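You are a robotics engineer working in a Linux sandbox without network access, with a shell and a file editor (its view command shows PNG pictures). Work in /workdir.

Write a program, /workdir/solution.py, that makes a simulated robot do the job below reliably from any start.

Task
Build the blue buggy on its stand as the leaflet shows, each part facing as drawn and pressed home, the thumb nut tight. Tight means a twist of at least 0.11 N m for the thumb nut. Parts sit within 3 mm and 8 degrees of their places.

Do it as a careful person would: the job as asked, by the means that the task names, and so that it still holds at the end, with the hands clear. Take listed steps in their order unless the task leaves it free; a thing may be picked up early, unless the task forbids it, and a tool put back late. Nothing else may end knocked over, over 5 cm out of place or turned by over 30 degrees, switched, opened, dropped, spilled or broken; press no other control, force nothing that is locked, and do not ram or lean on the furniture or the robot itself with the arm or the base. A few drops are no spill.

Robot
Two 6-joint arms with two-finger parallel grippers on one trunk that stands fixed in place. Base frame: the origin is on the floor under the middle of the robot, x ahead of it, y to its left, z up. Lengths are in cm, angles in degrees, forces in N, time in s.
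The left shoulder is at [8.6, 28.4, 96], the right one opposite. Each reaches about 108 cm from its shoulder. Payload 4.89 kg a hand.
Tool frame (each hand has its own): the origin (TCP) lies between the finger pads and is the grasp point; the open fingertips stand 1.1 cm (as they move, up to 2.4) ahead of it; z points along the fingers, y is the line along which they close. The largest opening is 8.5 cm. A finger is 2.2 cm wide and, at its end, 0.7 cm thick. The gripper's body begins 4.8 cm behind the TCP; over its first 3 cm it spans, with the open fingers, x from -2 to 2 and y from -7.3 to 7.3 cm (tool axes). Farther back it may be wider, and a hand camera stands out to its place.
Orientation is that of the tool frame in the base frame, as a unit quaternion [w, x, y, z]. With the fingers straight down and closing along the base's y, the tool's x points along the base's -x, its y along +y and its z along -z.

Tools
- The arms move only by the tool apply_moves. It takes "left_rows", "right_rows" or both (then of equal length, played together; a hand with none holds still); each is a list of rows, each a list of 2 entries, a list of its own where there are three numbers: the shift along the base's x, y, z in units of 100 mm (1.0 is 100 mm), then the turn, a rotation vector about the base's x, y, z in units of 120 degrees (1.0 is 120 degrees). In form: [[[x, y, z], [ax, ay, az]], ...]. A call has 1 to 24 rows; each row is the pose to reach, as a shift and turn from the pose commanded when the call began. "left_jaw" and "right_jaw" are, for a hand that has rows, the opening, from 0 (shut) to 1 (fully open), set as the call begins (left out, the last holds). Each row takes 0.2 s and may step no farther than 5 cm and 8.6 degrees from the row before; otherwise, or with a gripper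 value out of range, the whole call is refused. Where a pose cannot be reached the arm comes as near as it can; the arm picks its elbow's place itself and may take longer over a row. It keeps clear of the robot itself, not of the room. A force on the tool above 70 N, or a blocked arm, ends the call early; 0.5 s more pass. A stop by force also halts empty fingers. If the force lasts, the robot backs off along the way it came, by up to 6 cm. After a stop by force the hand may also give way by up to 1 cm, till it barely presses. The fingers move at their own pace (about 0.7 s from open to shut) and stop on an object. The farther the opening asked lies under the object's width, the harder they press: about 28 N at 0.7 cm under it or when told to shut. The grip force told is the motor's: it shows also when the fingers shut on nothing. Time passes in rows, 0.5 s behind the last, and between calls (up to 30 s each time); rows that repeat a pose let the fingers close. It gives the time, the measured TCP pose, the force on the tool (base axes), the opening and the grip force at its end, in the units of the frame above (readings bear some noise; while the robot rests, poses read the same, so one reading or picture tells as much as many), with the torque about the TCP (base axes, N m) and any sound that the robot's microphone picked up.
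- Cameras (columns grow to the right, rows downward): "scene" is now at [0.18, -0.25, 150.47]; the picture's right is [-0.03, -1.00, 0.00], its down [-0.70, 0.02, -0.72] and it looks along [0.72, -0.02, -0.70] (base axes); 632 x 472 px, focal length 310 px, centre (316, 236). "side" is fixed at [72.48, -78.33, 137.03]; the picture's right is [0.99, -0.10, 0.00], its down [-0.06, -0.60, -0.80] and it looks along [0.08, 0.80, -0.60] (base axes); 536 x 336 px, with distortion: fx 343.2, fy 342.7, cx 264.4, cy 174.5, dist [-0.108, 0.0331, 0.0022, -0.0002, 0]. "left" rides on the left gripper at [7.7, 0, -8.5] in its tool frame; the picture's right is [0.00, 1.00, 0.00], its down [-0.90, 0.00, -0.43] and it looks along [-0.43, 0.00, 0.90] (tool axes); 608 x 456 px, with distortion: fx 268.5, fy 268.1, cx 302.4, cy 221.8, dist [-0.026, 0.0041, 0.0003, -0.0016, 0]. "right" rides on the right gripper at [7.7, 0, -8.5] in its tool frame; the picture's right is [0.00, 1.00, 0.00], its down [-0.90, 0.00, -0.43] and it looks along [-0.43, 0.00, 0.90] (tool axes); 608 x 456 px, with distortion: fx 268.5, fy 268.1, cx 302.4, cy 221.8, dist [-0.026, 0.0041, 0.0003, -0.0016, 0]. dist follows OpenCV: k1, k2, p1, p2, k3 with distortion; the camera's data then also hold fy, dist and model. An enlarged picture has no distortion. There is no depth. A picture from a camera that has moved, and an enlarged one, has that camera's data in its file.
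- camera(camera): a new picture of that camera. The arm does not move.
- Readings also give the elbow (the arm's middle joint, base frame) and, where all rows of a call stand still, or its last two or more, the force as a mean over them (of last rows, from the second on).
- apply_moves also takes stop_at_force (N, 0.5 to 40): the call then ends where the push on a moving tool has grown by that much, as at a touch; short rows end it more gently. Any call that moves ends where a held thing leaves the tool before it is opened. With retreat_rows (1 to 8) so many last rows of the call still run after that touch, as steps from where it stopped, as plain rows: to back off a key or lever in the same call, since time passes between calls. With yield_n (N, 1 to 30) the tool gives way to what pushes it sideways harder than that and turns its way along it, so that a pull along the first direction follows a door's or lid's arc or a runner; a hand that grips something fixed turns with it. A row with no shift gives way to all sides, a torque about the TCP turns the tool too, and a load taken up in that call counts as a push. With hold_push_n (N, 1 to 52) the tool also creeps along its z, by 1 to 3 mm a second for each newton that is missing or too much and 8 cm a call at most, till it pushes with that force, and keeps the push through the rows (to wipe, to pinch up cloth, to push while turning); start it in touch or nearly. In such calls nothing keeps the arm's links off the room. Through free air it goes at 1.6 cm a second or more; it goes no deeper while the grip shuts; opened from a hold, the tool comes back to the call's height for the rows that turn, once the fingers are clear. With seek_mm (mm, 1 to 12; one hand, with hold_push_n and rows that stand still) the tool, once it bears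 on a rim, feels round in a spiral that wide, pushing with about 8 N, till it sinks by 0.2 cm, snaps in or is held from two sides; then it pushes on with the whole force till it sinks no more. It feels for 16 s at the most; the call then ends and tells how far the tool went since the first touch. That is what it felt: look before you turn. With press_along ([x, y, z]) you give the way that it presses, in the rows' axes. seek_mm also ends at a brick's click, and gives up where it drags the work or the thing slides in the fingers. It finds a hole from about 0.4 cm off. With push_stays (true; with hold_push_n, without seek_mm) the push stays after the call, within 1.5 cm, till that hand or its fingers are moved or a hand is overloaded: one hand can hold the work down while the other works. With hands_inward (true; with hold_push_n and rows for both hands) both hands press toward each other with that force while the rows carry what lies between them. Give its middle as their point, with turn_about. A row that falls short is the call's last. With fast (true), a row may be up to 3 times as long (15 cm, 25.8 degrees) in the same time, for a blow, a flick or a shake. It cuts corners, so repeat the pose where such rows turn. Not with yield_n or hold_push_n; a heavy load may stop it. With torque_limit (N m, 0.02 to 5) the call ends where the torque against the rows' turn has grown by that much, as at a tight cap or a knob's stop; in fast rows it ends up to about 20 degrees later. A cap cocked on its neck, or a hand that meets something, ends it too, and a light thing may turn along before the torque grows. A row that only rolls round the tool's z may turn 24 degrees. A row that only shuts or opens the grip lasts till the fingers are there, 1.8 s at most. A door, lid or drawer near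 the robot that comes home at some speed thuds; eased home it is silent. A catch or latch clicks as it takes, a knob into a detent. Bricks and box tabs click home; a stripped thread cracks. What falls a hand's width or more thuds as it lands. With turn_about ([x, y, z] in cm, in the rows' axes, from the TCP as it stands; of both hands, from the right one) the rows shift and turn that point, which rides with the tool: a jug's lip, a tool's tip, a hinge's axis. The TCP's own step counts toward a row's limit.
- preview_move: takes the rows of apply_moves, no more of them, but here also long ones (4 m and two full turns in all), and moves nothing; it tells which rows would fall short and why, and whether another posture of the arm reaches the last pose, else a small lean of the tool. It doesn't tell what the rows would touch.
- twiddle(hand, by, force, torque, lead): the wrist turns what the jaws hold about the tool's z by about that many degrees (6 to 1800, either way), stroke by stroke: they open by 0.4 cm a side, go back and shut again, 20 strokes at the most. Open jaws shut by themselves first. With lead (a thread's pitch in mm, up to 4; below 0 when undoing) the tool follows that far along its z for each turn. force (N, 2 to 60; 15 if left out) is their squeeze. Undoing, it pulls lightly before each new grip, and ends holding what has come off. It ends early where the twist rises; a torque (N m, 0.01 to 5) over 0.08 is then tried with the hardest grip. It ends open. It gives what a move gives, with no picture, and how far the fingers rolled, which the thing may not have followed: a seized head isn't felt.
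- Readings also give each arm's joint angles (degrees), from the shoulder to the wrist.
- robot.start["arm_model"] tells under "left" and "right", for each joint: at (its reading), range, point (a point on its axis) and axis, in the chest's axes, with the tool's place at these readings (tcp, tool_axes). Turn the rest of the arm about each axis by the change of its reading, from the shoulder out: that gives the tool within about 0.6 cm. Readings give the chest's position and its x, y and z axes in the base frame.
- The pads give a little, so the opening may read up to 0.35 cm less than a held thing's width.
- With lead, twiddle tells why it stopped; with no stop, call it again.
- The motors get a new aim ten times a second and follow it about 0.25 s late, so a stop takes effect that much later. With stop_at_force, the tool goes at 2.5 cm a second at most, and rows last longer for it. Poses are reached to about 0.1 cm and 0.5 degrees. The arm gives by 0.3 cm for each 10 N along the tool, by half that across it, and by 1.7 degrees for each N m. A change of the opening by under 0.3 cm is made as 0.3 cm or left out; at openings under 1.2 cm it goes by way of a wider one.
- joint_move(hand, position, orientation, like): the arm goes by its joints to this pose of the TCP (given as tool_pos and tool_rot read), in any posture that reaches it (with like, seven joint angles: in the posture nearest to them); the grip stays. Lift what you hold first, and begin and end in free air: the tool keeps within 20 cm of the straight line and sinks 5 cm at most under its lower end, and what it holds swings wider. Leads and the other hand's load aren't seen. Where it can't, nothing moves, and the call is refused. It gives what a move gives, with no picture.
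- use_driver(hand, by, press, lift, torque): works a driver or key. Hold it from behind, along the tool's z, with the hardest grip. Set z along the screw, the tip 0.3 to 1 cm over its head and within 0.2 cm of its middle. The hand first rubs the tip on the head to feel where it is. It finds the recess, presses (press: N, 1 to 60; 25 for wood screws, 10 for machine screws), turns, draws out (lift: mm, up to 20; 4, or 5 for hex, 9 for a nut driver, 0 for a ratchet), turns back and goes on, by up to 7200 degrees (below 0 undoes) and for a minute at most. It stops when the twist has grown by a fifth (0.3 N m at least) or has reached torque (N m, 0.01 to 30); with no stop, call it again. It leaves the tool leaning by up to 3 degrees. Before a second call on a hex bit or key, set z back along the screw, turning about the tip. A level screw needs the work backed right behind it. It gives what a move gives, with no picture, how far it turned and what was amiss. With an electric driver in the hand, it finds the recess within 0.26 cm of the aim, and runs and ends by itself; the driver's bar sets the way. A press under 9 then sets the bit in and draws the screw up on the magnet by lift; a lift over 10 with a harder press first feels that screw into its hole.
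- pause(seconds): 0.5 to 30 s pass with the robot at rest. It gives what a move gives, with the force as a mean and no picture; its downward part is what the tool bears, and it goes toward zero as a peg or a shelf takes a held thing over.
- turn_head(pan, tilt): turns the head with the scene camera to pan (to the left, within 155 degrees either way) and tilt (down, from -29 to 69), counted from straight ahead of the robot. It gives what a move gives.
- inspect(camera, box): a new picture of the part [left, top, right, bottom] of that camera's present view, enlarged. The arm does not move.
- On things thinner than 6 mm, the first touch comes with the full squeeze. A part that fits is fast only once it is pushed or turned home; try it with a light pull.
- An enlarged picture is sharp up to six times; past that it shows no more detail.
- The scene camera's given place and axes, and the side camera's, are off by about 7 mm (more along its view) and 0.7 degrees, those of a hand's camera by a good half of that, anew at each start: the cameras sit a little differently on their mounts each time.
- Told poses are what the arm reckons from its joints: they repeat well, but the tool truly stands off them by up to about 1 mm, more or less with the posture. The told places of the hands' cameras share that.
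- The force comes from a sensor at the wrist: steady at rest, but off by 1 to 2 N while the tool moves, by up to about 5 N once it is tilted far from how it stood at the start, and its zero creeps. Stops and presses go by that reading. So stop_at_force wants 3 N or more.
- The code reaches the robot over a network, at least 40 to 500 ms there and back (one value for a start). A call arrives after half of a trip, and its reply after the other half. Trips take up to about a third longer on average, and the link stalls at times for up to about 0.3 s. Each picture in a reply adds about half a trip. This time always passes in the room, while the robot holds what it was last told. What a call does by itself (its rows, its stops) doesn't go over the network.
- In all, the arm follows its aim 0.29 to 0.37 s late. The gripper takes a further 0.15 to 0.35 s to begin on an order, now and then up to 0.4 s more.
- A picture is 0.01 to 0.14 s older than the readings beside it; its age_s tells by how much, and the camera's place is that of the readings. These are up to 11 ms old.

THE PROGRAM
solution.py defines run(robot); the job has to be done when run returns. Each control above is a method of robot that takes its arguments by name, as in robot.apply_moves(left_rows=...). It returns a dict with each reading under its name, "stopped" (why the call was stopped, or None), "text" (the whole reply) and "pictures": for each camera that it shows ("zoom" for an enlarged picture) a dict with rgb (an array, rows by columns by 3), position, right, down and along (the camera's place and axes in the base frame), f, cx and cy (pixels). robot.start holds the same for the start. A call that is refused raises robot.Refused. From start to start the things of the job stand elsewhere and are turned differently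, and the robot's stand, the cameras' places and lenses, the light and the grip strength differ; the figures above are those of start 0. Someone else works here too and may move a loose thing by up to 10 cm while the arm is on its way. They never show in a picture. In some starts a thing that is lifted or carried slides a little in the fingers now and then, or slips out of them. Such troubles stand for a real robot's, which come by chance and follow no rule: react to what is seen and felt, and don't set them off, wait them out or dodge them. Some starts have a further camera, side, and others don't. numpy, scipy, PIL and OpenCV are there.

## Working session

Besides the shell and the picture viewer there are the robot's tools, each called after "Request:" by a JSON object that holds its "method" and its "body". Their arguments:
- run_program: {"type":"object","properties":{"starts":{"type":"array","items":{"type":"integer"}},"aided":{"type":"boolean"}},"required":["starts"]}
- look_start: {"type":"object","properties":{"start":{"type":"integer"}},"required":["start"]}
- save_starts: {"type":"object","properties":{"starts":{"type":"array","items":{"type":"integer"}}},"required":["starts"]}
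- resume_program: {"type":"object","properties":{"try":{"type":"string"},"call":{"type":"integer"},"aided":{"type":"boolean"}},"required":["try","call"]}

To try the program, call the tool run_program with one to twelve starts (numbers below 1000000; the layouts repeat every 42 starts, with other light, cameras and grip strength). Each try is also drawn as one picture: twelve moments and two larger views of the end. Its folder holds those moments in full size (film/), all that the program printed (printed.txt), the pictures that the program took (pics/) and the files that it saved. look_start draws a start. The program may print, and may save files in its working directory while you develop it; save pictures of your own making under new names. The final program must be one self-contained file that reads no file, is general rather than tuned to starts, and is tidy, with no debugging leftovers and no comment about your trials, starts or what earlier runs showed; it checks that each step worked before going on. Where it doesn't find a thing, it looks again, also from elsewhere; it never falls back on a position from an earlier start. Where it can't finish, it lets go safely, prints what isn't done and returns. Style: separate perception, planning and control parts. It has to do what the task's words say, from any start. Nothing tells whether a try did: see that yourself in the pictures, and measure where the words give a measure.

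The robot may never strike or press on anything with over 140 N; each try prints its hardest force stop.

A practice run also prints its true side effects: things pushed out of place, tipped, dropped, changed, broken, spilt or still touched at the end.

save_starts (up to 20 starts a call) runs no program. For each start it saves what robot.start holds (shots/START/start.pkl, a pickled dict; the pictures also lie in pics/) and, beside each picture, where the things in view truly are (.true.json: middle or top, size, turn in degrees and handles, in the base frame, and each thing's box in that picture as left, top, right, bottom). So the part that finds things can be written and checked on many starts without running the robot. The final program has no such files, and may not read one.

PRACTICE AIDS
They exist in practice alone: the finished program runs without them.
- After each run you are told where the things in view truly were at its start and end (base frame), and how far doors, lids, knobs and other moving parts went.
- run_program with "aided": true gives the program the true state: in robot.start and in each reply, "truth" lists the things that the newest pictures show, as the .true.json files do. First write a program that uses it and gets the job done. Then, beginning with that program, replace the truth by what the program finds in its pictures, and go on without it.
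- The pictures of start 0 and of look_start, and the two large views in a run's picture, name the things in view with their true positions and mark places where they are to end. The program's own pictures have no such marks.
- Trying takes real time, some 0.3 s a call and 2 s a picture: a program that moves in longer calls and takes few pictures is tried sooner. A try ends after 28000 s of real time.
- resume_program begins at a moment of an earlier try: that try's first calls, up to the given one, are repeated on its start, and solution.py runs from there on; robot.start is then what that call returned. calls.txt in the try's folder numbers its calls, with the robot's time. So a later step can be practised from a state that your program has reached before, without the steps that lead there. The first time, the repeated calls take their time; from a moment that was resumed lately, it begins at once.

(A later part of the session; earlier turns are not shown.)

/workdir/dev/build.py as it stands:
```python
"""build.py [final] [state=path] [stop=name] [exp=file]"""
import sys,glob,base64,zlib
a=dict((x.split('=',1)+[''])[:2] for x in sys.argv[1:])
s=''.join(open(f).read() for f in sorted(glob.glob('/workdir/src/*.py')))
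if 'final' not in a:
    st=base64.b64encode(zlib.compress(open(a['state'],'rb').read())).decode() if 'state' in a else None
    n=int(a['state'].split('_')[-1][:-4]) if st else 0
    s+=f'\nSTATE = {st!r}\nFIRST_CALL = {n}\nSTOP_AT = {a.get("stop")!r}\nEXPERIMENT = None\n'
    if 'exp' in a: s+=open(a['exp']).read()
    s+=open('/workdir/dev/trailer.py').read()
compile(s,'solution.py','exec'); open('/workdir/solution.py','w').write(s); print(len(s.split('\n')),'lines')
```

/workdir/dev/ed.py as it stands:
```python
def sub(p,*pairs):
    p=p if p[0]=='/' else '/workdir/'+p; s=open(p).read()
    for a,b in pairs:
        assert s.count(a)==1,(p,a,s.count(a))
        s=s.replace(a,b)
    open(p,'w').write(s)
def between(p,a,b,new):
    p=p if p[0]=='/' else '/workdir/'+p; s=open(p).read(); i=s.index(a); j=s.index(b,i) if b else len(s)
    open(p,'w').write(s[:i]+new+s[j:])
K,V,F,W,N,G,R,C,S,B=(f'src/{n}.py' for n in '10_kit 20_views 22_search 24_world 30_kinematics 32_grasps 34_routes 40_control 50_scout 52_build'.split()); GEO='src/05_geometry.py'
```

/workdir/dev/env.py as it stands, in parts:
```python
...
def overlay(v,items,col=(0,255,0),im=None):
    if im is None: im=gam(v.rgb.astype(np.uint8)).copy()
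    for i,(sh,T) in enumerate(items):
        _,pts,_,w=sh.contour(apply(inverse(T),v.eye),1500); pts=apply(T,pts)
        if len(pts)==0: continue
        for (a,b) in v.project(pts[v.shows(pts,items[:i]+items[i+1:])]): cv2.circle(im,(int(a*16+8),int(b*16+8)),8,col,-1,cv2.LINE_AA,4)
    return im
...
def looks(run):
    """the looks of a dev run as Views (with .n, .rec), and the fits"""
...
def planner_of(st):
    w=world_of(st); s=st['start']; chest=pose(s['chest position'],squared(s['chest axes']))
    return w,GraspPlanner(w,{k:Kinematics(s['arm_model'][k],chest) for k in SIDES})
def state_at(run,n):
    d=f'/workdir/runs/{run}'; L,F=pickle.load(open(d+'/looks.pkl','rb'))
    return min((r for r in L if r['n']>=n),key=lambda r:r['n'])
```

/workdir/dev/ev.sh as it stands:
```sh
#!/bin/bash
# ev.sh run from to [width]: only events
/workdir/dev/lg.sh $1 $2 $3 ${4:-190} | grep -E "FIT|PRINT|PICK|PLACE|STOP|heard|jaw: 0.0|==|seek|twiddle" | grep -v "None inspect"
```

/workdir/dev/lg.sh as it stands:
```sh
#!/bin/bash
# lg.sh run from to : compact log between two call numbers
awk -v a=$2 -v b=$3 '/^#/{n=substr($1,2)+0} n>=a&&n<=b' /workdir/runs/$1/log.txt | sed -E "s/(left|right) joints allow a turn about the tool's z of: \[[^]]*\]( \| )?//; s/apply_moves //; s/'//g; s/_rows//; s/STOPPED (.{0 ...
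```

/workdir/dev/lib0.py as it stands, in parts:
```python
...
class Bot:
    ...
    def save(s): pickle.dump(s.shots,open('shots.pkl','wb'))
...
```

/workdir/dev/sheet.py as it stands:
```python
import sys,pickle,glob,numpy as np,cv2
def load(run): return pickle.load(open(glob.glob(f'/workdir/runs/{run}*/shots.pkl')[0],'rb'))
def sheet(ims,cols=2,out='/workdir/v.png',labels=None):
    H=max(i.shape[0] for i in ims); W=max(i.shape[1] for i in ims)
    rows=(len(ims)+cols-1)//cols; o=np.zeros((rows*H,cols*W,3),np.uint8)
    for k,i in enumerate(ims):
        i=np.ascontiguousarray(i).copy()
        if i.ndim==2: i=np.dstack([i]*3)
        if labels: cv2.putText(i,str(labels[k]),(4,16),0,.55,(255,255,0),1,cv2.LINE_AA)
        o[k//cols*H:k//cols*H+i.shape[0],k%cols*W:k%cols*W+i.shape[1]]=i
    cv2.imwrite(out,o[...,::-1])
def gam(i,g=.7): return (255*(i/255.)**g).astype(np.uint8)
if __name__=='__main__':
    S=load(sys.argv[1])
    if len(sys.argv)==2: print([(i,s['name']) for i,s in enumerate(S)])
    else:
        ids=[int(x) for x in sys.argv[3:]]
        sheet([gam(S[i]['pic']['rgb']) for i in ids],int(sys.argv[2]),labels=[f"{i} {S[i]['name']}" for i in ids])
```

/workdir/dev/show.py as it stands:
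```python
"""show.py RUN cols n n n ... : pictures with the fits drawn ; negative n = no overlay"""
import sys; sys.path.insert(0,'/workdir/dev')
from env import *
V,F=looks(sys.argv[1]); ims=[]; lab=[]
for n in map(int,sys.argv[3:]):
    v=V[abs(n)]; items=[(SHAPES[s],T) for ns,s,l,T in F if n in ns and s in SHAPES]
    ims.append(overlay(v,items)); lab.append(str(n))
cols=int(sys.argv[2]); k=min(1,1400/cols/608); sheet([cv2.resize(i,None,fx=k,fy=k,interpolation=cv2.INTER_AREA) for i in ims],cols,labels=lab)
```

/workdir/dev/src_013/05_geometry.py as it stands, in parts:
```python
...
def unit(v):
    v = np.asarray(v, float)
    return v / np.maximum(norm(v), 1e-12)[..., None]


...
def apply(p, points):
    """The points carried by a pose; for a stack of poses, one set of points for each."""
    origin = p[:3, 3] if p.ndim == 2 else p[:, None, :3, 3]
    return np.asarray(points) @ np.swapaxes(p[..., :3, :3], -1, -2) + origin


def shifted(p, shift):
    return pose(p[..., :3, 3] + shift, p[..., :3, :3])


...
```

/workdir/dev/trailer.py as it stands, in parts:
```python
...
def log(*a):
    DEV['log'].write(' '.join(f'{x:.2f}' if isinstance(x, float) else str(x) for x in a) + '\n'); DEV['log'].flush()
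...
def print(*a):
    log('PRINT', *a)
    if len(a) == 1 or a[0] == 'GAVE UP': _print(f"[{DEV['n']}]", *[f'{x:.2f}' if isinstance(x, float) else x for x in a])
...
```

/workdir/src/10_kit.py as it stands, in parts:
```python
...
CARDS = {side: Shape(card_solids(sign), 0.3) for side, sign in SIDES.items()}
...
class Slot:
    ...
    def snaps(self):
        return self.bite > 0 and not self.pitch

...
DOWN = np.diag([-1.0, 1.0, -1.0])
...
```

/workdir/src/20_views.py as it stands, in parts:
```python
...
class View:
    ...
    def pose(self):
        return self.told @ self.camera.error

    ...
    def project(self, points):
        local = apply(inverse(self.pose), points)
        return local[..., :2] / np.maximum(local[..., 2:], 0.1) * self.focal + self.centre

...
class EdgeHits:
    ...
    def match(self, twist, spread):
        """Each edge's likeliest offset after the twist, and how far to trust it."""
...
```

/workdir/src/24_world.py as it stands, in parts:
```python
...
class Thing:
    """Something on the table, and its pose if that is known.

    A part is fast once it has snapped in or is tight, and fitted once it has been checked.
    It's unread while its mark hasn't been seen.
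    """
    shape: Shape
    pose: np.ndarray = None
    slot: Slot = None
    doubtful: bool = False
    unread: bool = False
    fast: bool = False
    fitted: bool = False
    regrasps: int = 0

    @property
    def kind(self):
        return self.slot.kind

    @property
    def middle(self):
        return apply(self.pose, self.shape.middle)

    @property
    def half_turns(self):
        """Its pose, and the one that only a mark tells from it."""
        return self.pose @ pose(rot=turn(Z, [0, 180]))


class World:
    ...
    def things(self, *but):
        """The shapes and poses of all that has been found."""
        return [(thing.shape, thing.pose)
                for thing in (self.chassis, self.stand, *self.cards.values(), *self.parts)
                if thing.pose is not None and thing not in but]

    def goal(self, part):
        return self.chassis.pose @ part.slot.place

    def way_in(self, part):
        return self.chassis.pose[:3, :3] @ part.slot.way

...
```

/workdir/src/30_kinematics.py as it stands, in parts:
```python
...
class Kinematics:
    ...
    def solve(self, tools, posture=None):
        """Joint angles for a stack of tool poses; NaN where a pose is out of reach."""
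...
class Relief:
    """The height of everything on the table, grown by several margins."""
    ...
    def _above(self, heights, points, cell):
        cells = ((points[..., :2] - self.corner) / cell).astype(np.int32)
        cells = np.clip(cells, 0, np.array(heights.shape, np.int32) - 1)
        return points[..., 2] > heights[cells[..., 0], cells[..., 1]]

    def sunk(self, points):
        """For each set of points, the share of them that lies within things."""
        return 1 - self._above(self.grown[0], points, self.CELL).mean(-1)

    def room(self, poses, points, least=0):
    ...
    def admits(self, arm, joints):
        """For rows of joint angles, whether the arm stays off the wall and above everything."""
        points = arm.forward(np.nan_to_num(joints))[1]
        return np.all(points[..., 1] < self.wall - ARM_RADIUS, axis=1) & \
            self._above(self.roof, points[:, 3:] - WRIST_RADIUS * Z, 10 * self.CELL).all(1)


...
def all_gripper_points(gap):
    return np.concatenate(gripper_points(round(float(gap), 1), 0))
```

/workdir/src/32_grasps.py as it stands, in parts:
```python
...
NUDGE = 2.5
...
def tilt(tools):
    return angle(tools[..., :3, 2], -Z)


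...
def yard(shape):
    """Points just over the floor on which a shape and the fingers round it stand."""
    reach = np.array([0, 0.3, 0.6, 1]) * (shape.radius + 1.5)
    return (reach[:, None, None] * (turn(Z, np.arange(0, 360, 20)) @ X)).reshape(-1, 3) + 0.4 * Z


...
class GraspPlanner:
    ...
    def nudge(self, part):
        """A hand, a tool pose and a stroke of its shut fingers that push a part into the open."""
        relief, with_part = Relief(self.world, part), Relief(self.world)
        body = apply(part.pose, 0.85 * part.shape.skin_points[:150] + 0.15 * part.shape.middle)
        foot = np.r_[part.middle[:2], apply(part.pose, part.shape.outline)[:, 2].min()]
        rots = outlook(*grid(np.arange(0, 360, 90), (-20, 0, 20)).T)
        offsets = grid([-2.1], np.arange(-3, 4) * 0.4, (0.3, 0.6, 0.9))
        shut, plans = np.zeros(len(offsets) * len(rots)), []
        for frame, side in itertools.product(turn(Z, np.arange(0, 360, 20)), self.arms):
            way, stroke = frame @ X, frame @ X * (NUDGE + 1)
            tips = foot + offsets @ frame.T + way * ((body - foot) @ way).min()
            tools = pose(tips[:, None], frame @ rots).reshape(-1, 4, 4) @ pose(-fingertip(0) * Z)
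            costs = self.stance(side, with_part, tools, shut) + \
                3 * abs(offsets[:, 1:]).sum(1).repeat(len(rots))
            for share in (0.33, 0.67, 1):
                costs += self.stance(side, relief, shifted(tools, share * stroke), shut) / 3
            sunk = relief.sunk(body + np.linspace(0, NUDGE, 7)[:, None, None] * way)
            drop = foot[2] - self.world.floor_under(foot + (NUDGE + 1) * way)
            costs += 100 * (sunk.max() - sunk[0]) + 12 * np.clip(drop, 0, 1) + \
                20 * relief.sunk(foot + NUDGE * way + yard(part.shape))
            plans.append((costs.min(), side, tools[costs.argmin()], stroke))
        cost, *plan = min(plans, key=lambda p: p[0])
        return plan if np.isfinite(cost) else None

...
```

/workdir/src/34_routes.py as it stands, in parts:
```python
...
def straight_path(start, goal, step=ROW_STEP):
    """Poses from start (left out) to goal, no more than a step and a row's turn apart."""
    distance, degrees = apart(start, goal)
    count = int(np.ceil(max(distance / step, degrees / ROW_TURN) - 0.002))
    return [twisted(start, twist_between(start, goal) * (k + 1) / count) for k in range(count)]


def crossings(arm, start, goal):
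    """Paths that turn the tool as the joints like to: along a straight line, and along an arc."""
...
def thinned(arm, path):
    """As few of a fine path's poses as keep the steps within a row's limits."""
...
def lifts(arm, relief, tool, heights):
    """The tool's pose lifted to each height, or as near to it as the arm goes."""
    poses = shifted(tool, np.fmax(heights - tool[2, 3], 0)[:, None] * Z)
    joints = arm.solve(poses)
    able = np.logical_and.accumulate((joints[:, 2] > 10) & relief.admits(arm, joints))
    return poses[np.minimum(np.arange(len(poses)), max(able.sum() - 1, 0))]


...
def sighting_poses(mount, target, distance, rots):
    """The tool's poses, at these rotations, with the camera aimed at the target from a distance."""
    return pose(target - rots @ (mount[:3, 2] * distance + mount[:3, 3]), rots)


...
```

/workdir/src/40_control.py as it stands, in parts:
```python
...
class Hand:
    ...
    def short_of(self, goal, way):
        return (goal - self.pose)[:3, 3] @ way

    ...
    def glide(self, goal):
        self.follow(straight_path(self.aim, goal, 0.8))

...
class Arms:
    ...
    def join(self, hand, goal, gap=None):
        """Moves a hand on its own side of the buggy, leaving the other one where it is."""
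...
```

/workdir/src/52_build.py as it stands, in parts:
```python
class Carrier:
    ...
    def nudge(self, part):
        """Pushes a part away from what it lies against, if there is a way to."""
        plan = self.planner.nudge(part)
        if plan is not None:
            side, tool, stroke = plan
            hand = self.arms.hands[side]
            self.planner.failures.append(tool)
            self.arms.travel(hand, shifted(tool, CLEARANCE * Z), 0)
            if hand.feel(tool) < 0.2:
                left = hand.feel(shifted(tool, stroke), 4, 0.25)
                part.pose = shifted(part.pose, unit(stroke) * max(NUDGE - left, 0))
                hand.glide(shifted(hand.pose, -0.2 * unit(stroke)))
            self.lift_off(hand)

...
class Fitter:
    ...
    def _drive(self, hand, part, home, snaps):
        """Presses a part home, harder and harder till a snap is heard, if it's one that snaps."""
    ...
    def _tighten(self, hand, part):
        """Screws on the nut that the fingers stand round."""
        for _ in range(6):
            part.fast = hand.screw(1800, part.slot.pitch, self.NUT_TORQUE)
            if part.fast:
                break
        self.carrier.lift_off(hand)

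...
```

```bash
cd /workdir/dev; cat > p4.py <<'E'
from ed import *
between(R,"def lifts(","def sighting_poses(",'''def lifts(arm, relief, tool, points, heights, drift):
    """The tool's pose lifted to each height, or as near to it as the arm goes.

    On its way up it drifts toward the shoulder by some share.
    """
    inward = unit((arm.points[0] - tool[:3, 3]) * (1, 1, 0))
    poses = shifted(tool, np.fmax(heights - tool[2, 3], 0)[:, None] * (Z + drift * inward))
    joints, room = arm.solve(poses), relief.room(poses, points)
    free = np.logical_and.accumulate(room >= min(room[0], 3))
    able = free & (joints[:, 2] > 10) & relief.admits(arm, joints)
    return poses[np.maximum.accumulate(able * np.arange(len(poses)))]


def plan_route(arm, relief, start, goal, points):
    """A lift, a crossing and a descent that carry the points over everything; or None."""
    heights = min(start[2, 3], goal[2, 3]) + np.arange(0, 32, 1.0)
    for drifts in itertools.product((0, 0.5), repeat=2):
        for up, over in zip(*(lifts(arm, relief, end, points, heights, drift)
                              for end, drift in zip((start, goal), drifts))):
            for path in crossings(arm, up, over):
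                joints = arm.solve(path)
                if not np.isnan(joints).any() and abs(np.diff(joints, axis=0)).max() < 8 and \\
                        relief.admits(arm, joints).all() and relief.room(path, points, 4).all():
                    return straight_path(start, up), thinned(arm, path), straight_path(over, goal, 1)
    return None


''')
E
python3 p4.py; cat > r11.py <<'E'
from env import *
rec=state_at('019_start9',431); w,pl=planner_of(rec['state']); arm=pl.arms['left']
p=w.parts[9]; p.pose=w.goal(p)
rel=Relief(w); goal=pose((52,47,106),DOWN); pts=np.r_[all_gripper_points(3.4),all_gripper_points(8.5)]
for d in ([0,0,0],[.2,0,0],[.5,0,0],[1,0,0],[.3,0,-3]):
    T=pose(np.array([80.43,10.04,86.5])+d,rec['tool'][:3,:3]); t=time.time(); r=plan_route(arm,rel,T,goal,pts)
    print(d,arm.solve(T[None])[0,2],r and (r[0][-1][:3,3]-T[:3,3],[len(x) for x in r]),time.time()-t)
E
python3 r11.py; cd ..; python3 dev/show.py 019_start11 3 -548 -551 -561 -569 -572 -582 || grep inspect runs/019_start11/log.txt | awk '{print $1}' | tail -40 | tr '\n' ' '
```

```text
[0, 0, 0] 14.356953813230348 (array([0., 0., 1.]), [1, 26, 0]) 0.1389634609222412
[0.2, 0, 0] 12.100679545859549 (array([-0.46,  0.2 ,  1.  ]), [1, 25, 0]) 3.9895858764648438
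[0.5, 0, 0] 7.545970706940835 (array([-0.46,  0.2 ,  1.  ]), [1, 26, 0]) 4.115314722061157
[1, 0, 0] nan (array([-1.38,  0.59,  3.  ]), [1, 26, 0]) 0.137969970703125
[0.3, 0, -3] 17.237213367627646 (array([-1.38,  0.59,  3.  ]), [1, 25, 0]) 4.222597122192383
```

View /workdir/v.png

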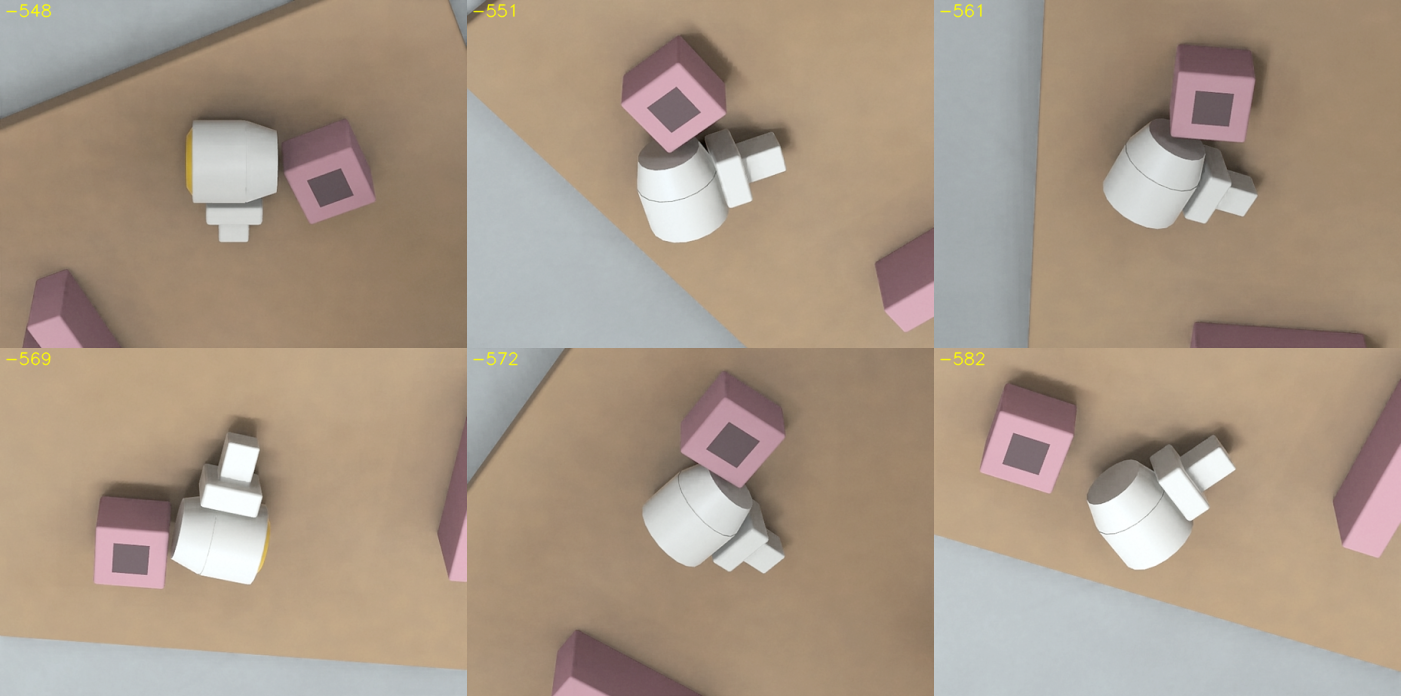

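```bash
cd /workdir; dev/ev.sh 019_start11 540 590 170 | grep find_near; echo; dev/ev.sh 019_start2 292 330 190; echo;  dev/ev.sh 019_start13 508 540 190; echo; dev/ev.sh 019_start14 290 312 190
```

```text
   FIT find_near lamp [548, 551] e0.72 p0.59 n452 [73.77 19.54 75.3 ] up [ 0.03 -0.98  0.18] [ 0.13  0.12 -0.03  2.32  2.33 -0.74]
   FIT find_near lamp [558, 561] e0.76 p0.57 n533 [73.89 19.86 75.33] up [ 0.   -0.98  0.19] [ 0.13  0.28  0.04 -1.48 -1.04  2.91]
   FIT find_near lamp [569, 572] e0.72 p0.60 n508 [73.9  21.22 75.32] up [ 0.01 -0.98  0.19] [-0.03  0.29 -0.01 -0.11  0.11 13.48]
   FIT find_near lamp [579, 582] e0.78 p0.62 n519 [74.77 19.84 75.35] up [-0.   -0.98  0.19] [ -0.56   0.74   0.04  -0.22  -0.4  -28.06]

   FIT track_chassis chassis [288, 292] e0.78 p0.76 n1043 [83.37  5.08 80.61] up [0. 0. 1.] [ 0.09  0.03 -0.01  0.07 -0.11  0.04]
   FIT _check controller [288, 292] e0.70 p0.78 n770 [79.67  5.17 80.09] up [-0. -0.  1.] [-0.02  0.07  0.05 -0.32  0.29  0.2 ]
   FIT _check controller [288, 292] e0.70 p0.77 n770 [79.67  5.17 80.09] up [-0. -0.  1.] [ 0.   -0.    0.01 -0.12  0.31  0.07]
   MISFIT controller [0.01 0.   0.34] [ 0.   -0.    0.01 -0.12  0.31  0.07]
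===== install driver shield from call 292 real 1141
   PICK driver shield right cost 1.1 hold 0.5 w 3.99 open 5.5 tilt 0 at [-0.   -0.38  2.52]
   FIT pick shield [297] e0.68 p0.65 n400 [ 82.69 -30.92  75.14] up [-0.  0.  1.] [-0.01  0.02 -0.02 -0.56 -0.13 -0.03]
#300 874.1 {right: 1, right_jaw: 0.0} -> [83.0, -30.77, 77.72] F[-0.9, 0.0, 3.1] gap 4.07  
#301 876.0 {right: 5} -> [82.98, -30.73, 81.11] F[-0.4, -0.1, -0.3] gap 0.0 STOPPED stopped in row 5 (right hand): the held thing left the tool; the commanded pose is now the measured one 
PRINT driver shield: it has slipped out of the fingers
#302 877.3 {right: 1, right_jaw: 0.0} -> [82.99, -30.74, 81.1] F[-0.6, 0.2, -0.5] gap 0.0  
== locate driver shield
   FIT find_near shield [304, 307] e0.73 p0.59 n800 [ 82.62 -31.2   75.1 ] up [-0. -0.  1.] [-0.02 -0.33  0.03  0.23  0.15  0.06]
   PICK driver shield right cost 1.4 hold 0.5 w 3.99 open 5.5 tilt 0 at [-0.   -0.38  2.52]
   FIT pick shield [309] e0.70 p0.64 n400 [ 82.64 -31.23  75.11] up [0. 0. 1.] [ 0.02 -0.04  0.02  0.27  0.22 -0.02]
#312 897.1 {right: 1, right_jaw: 0.0} -> [82.98, -31.15, 77.61] F[-0.2, -0.2, 0.5] gap 4.07  
   FIT find_in_hand shield [314] e0.70 p0.60 n366 [ 82.62 -31.21  78.6 ] up [0.01 0.01 1.  ] [-0.01 -0.01 -0.02  0.04  0.06 -0.08]
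   PLACE slot=True [79.58  5.05 81.02] up [0. 0. 1.] tilt 0
   FIT find_in_hand shield [320] e0.70 p0.52 n347 [79.62  5.01 82.4 ] up [-0.01  0.    1.  ] [-0.   -0.04 -0.37  0.08  0.41  0.08]
   PLACE slot=True [79.58  5.05 81.02] up [0. 0. 1.] tilt 0
   FIT find_in_hand shield [324] e0.72 p0.51 n347 [79.63  5.12 82.76] up [-0.01  0.    1.  ] [ 0.   -0.    0.01  0.05  0.06  0.05]
   FIT find_in_hand shield [325] e0.70 p0.52 n347 [79.64  5.12 82.76] up [-0.01  0.    1.  ] [ 0.   -0.   -0.    0.03  0.01  0.02]
   FIT _line_up chassis [325] e0.75 p0.69 n186 [83.36  5.07 80.59] up [0. 0. 1.] [ 0.08  0.03 -0.03  0.01 -0.01 -0.  ]
#327 926.5 {right: 8, stop_at_force: 4} -> [79.59, 4.71, 84.44] F[-0.2, -0.3, 1.2] gap 4.0 STOPPED stopped in row 7 (right hand): force
PRINT driver shield left 0.55
#328 928.8 {right: 7, stop_at_force: 8} -> [79.59, 4.72, 84.41] F[-0.1, -0.3, 1.1] gap 4.0 STOPPED stopped in row 6 (right hand): force
PRINT driver shield left after push 0.52
#329 942.4 {right: 2, hold_push_n: 8, press_along: [0.0, 0.0, -1.0], seek_mm: 2} -> [79.6, 4.58, 84.15] F[-0.9, -1.1, 0.7] gap 4.0 STOPPED stopped in row 2 (right hand): it sank and bears ag
PRINT driver shield left after seek 0.26
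#330 946.2 {stop_at_force: 12, right: 24} -> [79.6, 4.6, 84.14] F[-0.3, -0.5, 1.3] gap 4.0 STOPPED stopped in row 14 (right hand): force
PRINT driver shield force 12 False left 0.25

   FIT track_chassis chassis [506, 509] e0.78 p0.55 n275 [83.42  4.9  80.51] up [0. 0. 1.] [ 0.07 -0.03 -0.03  0.   -0.14  0.4 ]
   FIT _check lamp [506, 509] e0.80 p0.65 n452 [74.86  1.06 80.36] up [ 0.01 -0.03  1.  ] [ 0.07 -0.01 -0.17 -2.   -0.2  -0.51]
   FIT _check lamp [506, 509] e0.80 p0.65 n452 [74.86  1.06 80.36] up [ 0.01 -0.03  1.  ] [-0.02  0.03  0.1  -1.64 -0.41 -1.16]
   MISFIT right lamp [0.1  0.02 2.05] [-0.02  0.03  0.1  -1.65 -0.4  -1.16]
===== install left lamp from call 509 real 1661
   PICK left lamp left cost 48.0 hold 2.8 w 1.60 open 3.1 tilt 16 at [-2.59  0.   -0.03]
   FIT pick lamp [512] e0.75 p0.46 n351 [95.84 17.3  74.88] up [-1.    0.01  0.01] [-0.    0.02 -0.02  0.25  0.15 -0.37]
#515 1198.7 {left: 1, left_jaw: 0.0} -> [95.99, 16.74, 77.53] F[0.2, -1.0, 0.6] gap 1.61  
   FIT find_in_hand lamp [517] e0.65 p0.20 n313 [95.81 17.32 78.32] up [-1.    0.01 -0.  ] [ 0.   -0.02 -0.01  0.1   0.28  0.14]
   PLACE slot=False [84.81 39.53 74.89] up [-1.  0.  0.] tilt 15
   FIT find_in_hand lamp [520] e0.45 p0.25 n333 [84.69 38.85 76.81] up [-1. -0.  0.] [-0.01 -0.06 -0.05  0.13 -0.01  0.09]
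PRINT left lamp: it doesnt show in the fingers
#521 1209.5 {left: 1, left_jaw: 0.0} -> [84.8, 39.49, 79.49] F[0.7, 0.1, 1.1] gap 1.61  
#524 1219.5 {left: 18, stop_at_force: 3} -> [95.99, 16.7, 77.85] F[-0.5, -0.3, 0.8] gap 1.61 STOPPED stopped in row 18 (left hand): force
== locate left lamp
   FIT find_near lamp [528, 530] e0.75 p0.54 n769 [95.7  17.32 75.11] up [-0.97 -0.2  -0.15] [ 0.08  0.21 -0.19  1.45 14.57 20.13]
   PICK left lamp left cost 47.2 hold 1.8 w 1.60 open 3.1 tilt 24 at [-2.33  0.   -0.55]
   FIT pick lamp [533] e0.79 p0.62 n272 [95.74 17.34 75.1 ] up [-0.97 -0.2  -0.15] [ 0.04  0.02 -0.01 -0.03  0.23 -0.04]
#536 1239.2 {left: 1, left_jaw: 0.0} -> [96.41, 17.32, 77.39] F[-0.9, -0.9, 0.1] gap 1.61  
   FIT find_in_hand lamp [538] e0.68 p0.20 n248 [96.26 17.85 78.53] up [-0.97 -0.21 -0.15] [-0.04  0.03  0.    0.02 -0.01  0.11]
   PLACE slot=False [84.96 39.47 74.89] up [-1.  0.  0.] tilt 30

   FIT track_chassis chassis [291, 294] e0.71 p0.66 n1061 [78.39  0.03 80.53] up [-0.  0.  1.] [ 0.07  0.05 -0.03  0.06  0.07  0.04]
   FIT _check controller [291, 294] e0.65 p0.71 n768 [74.68  0.11 80.07] up [-0.01  0.01  1.  ] [ 0.   -0.    0.09  1.08  0.44  0.19]
   FIT _check controller [291, 294] e0.65 p0.71 n768 [74.68  0.11 80.07] up [-0.01  0.01  1.  ] [-0.01 -0.01  0.06  0.77  0.28  0.22]
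   MISFIT controller [0.06 0.01 0.84] [-0.01 -0.01  0.06  0.76  0.26  0.22]
===== install driver shield from call 294 real 1061
   PICK driver shield right cost 1.5 hold 0.3 w 3.99 open 5.5 tilt 7 at [ 0.26 -0.38  2.5 ]
   FIT pick shield [297] e0.01 p0.01 n400 [ 68.68 -35.04  75.08] up [ 0. -0.  1.] [-0.   -0.    0.   -0.02 -0.01  0.  ]
PRINT driver shield: it isnt where it was
== locate driver shield
   FIT find_near shield [299, 302] e0.16 p0.02 n797 [ 67.39 -37.    76.86] up [ 0.12 -0.99  0.08] [-1.33 -1.95  1.81 82.93 38.27 63.92]
   FIT find_near shield [309, 312] e0.77 p0.62 n800 [ 67.31 -42.06  75.11] up [ 0.01 -0.    1.  ] [-0.02 -0.04  0.07  0.22  0.23  0.14]
   PICK driver shield right cost 1.5 hold 0.3 w 3.99 open 5.5 tilt 7 at [ 0.26 -0.38  2.5 ]
```

```bash
cd /workdir/dev; cat > p5.py <<'E'
from ed import *
sub(N,('''    def sunk(self, points):
        """For each set of points, the share of them that lies within things."""
        return 1 - self._above(self.grown[0], points, self.CELL).mean(-1)
''','''    def sunk(self, points, level=0):
        """For each set of points, the share of them that lies within a margin of things."""
        return 1 - self._above(self.grown[level], points, self.CELL).mean(-1)
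'''))
sub(G,('''        body = apply(part.pose, 0.85 * part.shape.skin_points[:150] + 0.15 * part.shape.middle)
        foot = np.r_[part.middle[:2], apply(part.pose, part.shape.outline)[:, 2].min()]
''','''        body = apply(part.pose, part.shape.skin_points[:300])
        foot = np.r_[part.middle[:2], body[:, 2].min()]
        body[:, 2] = np.fmax(body[:, 2], foot[2] + 0.5)
'''),
('''            sunk = relief.sunk(body + np.linspace(0, NUDGE, 7)[:, None, None] * way)
''','''            sunk = relief.sunk(body + np.linspace(0, NUDGE, 7)[:, None, None] * way, 2)
'''),
('''            costs += 100 * (sunk.max() - sunk[0]) + 12 * np.clip(drop, 0, 1) + \\
                20 * relief.sunk(foot + NUDGE * way + yard(part.shape))
''','''            costs += 300 * (sunk.max() - sunk[0]) + 12 * np.clip(drop, 0, 1) + \\
                20 * relief.sunk(foot + NUDGE * way + yard(part.shape)) + \\
                10 * sum(way @ blocked > 0.8 for blocked in part.blocked_ways)
'''))
sub(W,("    regrasps: int = 0\n","    regrasps: int = 0\n    blocked_ways: tuple = ()\n"))
sub(B,('''                hand.glide(shifted(hand.pose, -0.2 * unit(stroke)))
''','''                part.blocked_ways += (unit(stroke),) * (left > 0.5)
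                hand.glide(shifted(hand.pose, -0.2 * unit(stroke)))
'''))
E
python3 p5.py; sed -i 's/(left > 0.5)/int(left > 0.5)/' ../src/52_build.py; cat > r12.py <<'E'
from env import *
V,F=looks('019_start11'); ims=[]
for n,m in ((548,540),(558,558),(569,569),(579,579)):
    v=V[n]; st=state_at('019_start11',m)['state']; w,pl=planner_of(st); p=w.parts[12]
    if n!=548: p.pose=[T for ns,s,l,T in F if n in ns and l=='find_near'][0]
    plan=pl.nudge(p); im=overlay(v,[(p.shape,p.pose),(CARDS['left'],w.cards['left'].pose)])
    a,b=v.project(np.array([p.middle,p.middle+plan[2]])).astype(int); cv2.arrowedLine(im,tuple(a),tuple(b),(255,0,0),2); ims.append(cv2.resize(im,(608,456))); print(plan[2],tilt(plan[1]))
Image.fromarray(np.vstack([np.hstack(ims[i:i+2]) for i in (0,2)])).save('/workdir/v.png')
E
python3 r12.py
```

```text
[2.68 2.25 0.  ] 19.999999999999993
[1.75 3.03 0.  ] 0.0
[-0.61  3.45  0.  ] 0.0
[0.61 3.45 0.  ] 0.0
```

View /workdir/v.png

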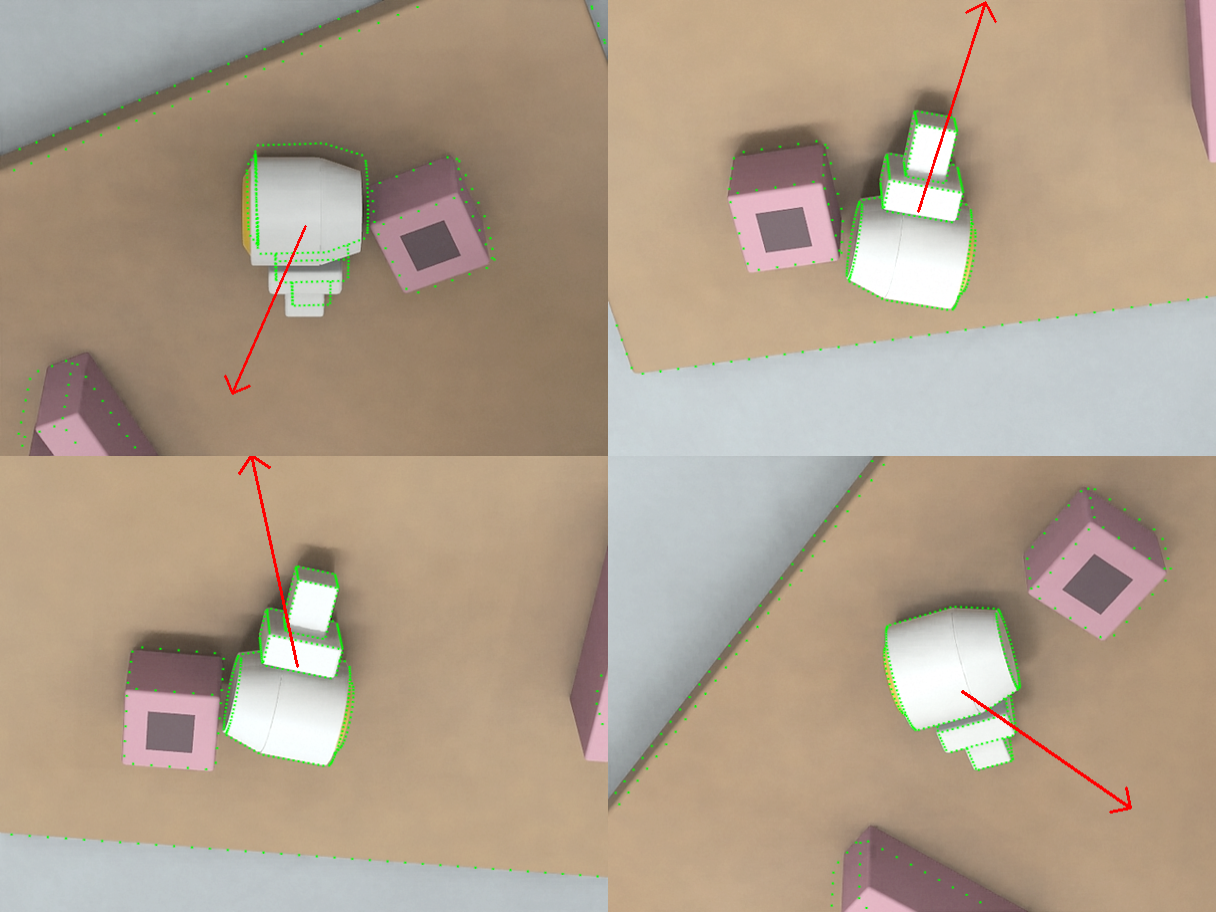

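```bash
cd /workdir; python3 - <<'E'
import re,glob,collections
D=collections.defaultdict(list)
for f in sorted(glob.glob('runs/01[89]_start*/log.txt')):
    last=None; prev=''
    for l in open(f):
        m=re.match(r'PRINT (.*) force (\d+) True left (\S+)',l)
        if m: last=(m[1],m[2],float(m[3]))
        m=re.match(r'\s+MISFIT (.*?) \[\s*(\S+)\s+(\S+)\s+(\S+?)\s*\]',l)
        if m and '_check' in prev and last and last[0]==m[1]:
            D[m[1].split()[-1]].append((last[2],float(m[2]),float(m[4]))); last=None
        prev=l
for k,v in D.items(): print(k,' '.join(f'{a:.2f}>{b:.2f}/{c:.0f}' for a,b,c in sorted(v)[-9:]),'| max',max(b for a,b,c in v))
E
dev/ev.sh 019_start10 570 600 180 | grep -A12 "left lamp left 0"; grep "MISFIT left lamp" runs/019_start10/log.txt
```

```text
motor -0.01>-0.01/1 -0.01>0.01/0 -0.01>0.08/2 0.02>-0.03/1 0.02>0.00/1 0.04>-0.02/0 0.05>-0.02/1 0.08>-0.03/1 0.09>0.00/1 | max 0.18
clamp -0.02>0.01/1 -0.02>0.01/1 -0.01>0.00/1 -0.01>0.06/1 0.00>-0.03/0 0.00>-0.02/1 -0.00>0.05/1 0.03>-0.01/1 0.04>-0.03/0 | max 0.06
wheel -0.05>-0.06/0 -0.05>-0.06/0 -0.05>-0.04/0 -0.04>-0.04/0 -0.02>-0.05/0 -0.02>-0.05/0 -0.02>-0.04/1 -0.01>-0.05/0 -0.01>-0.04/1 | max 0.02
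controller -0.04>0.03/0 -0.04>0.06/1 -0.04>0.06/1 -0.03>0.00/1 -0.02>-0.01/0 -0.02>0.00/0 -0.02>0.02/0 -0.01>-0.02/0 -0.01>0.01/0 | max 0.08
shield -0.01>0.01/1 -0.00>-0.02/1 -0.00>-0.00/1 -0.00>0.02/1 0.02>0.00/1 0.04>0.01/1 0.08>-0.01/1 0.09>0.02/1 0.10>-0.01/0 | max 0.04
pack 0.00>-0.01/1 -0.00>0.02/1 0.01>-0.01/0 0.05>-0.00/2 0.11>0.03/2 0.14>-0.00/2 0.23>0.02/1 0.26>0.03/0 0.28>0.01/1 | max 0.13
receiver -0.04>0.00/2 -0.04>0.01/1 -0.03>0.01/1 -0.01>0.07/1 0.00>0.00/0 0.01>0.04/1 0.02>-0.00/1 0.04>0.02/1 0.06>0.01/1 | max 0.1
sensor -0.01>-0.01/1 0.00>-0.01/0 -0.00>0.00/2 0.01>-0.01/1 0.01>-0.01/1 0.02>-0.01/1 0.02>-0.00/0 0.03>-0.01/0 0.08>-0.01/0 | max -0.0
lamp 0.11>0.02/1 0.12>0.01/1 0.13>0.01/2 0.14>0.03/1 0.18>0.15/1 0.20>0.10/2 0.24>0.02/1 0.25>0.15/1 0.29>0.12/1 | max 0.15
PRINT left lamp left 0.91
#592 1421.6 {left: 10, stop_at_force: 8} -> [74.75, 7.55, 83.51] F[-0.2, -0.6, 1.2] gap 1.71 STOPPED stopped in row 8 (left hand): force
PRINT left lamp left after push 0.59
#593 1425.2 {stop_at_force: 12, left: 24} -> [74.74, 7.52, 83.17] F[-0.2, -0.4, -0.4] gap 1.71 STOPPED stopped in row 15 (left hand): force
PRINT left lamp force 12 True left 0.25
   FIT track_chassis chassis [597, 600] e0.80 p0.73 n213 [83.36  4.96 80.6 ] up [0. 0. 1.] [ 0.02 -0.05  0.03  0.09 -0.09  0.51]
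   FIT _check lamp [597, 600] e0.74 p0.38 n436 [74.73  8.73 80.52] up [-0.01 -0.    1.  ] [ 0.02  0.03 -0.02  0.11  0.73  1.71]
   FIT _check lamp [597, 600] e0.74 p0.38 n434 [74.73  8.73 80.52] up [-0.01  0.    1.  ] [-0.02  0.06  0.15 -0.01  0.78  1.16]
   MISFIT left lamp [0.15 0.07 1.4 ] [-0.02  0.06  0.15  0.    0.78  1.16]
   MISFIT left lamp [0.15 0.07 1.4 ] [-0.02  0.06  0.15  0.    0.78  1.16]
```

```bash
cd /workdir/dev; cat > p6.py <<'E'
from ed import *
between(B,"    def _drive(","    def _tighten(",'''    def _drive(self, hand, part, home, snaps):
        """Presses a part home, harder and harder till a snap is heard, if it's one that snaps."""
        way = self.world.way_in(part)

        def press(force):
            pushes = [(hand, way, max(hand.short_of(home, way), 0))]
            self.arms.press(pushes + [(self.backing, -way, 0)] if self.backing else pushes, force)
            print(part.slot.name, 'force', force, self.link.snaps > snaps or not part.slot.snaps, 'left', hand.short_of(home, way))
            return hand.short_of(home, way)

        for force in self.SNAP_FORCES if part.slot.snaps else [self.SEATING_FORCE]:
            short = press(force)
            part.fast = self.link.snaps > snaps or not part.slot.snaps
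            if part.fast and short > 0.1:
                press(force)
            if part.fast or short < -0.7:
                return

''')
E
python3 p6.py; cd ..; grep -h "PRINT.*isn't where it was" runs/01[5-9]_start*/log.txt | sort | uniq -c; python3 - <<'E'
from PIL import Image; import numpy as np, pickle
ims=[]
for n in (15,17,19,21,24,26):
    s=pickle.load(open(f'/workdir/shots/{n}/start.pkl','rb')); ims.append(np.array(s['pictures']['scene']['rgb'])[:400,:600].astype(np.uint8))
print([i.shape for i in ims])
h=min(i.shape[0] for i in ims); w=min(i.shape[1] for i in ims); ims=[i[:h,:w] for i in ims]
Image.fromarray(np.vstack([np.hstack(ims[i:i+2]) for i in (0,2,4)])).save('v.png')
E
```

```text
      3 PRINT battery pack: it isn't where it was
      7 PRINT battery pack: the chassis isn't where it was
      1 PRINT controller: it isn't where it was
      2 PRINT distance sensor: it isn't where it was
      1 PRINT driver shield: it isn't where it was
      1 PRINT driver shield: the chassis isn't where it was
      1 PRINT left lamp: it isn't where it was
      4 PRINT left lamp: the chassis isn't where it was
      3 PRINT left wheel: it isn't where it was
      1 PRINT receiver: it isn't where it was
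      1 PRINT right wheel: it isn't where it was
[(400, 600, 3), (400, 600, 3), (400, 600, 3), (400, 600, 3), (400, 600, 3), (400, 600, 3)]
```

View /workdir/v.png

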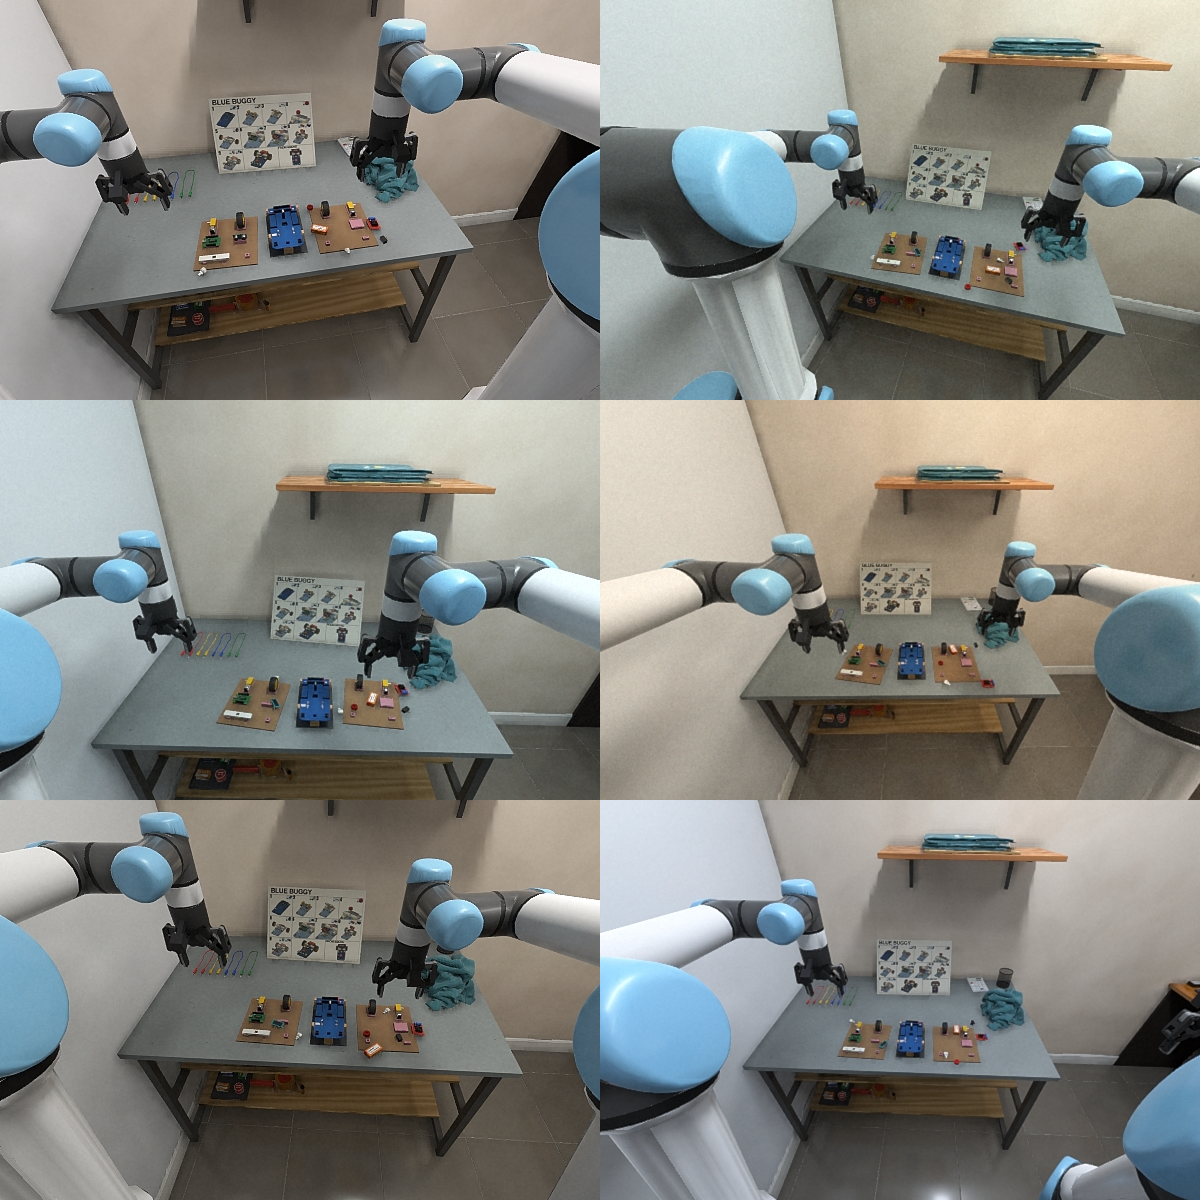

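```bash
cd /workdir; python3 dev/build.py
```

```text
2866 lines
```

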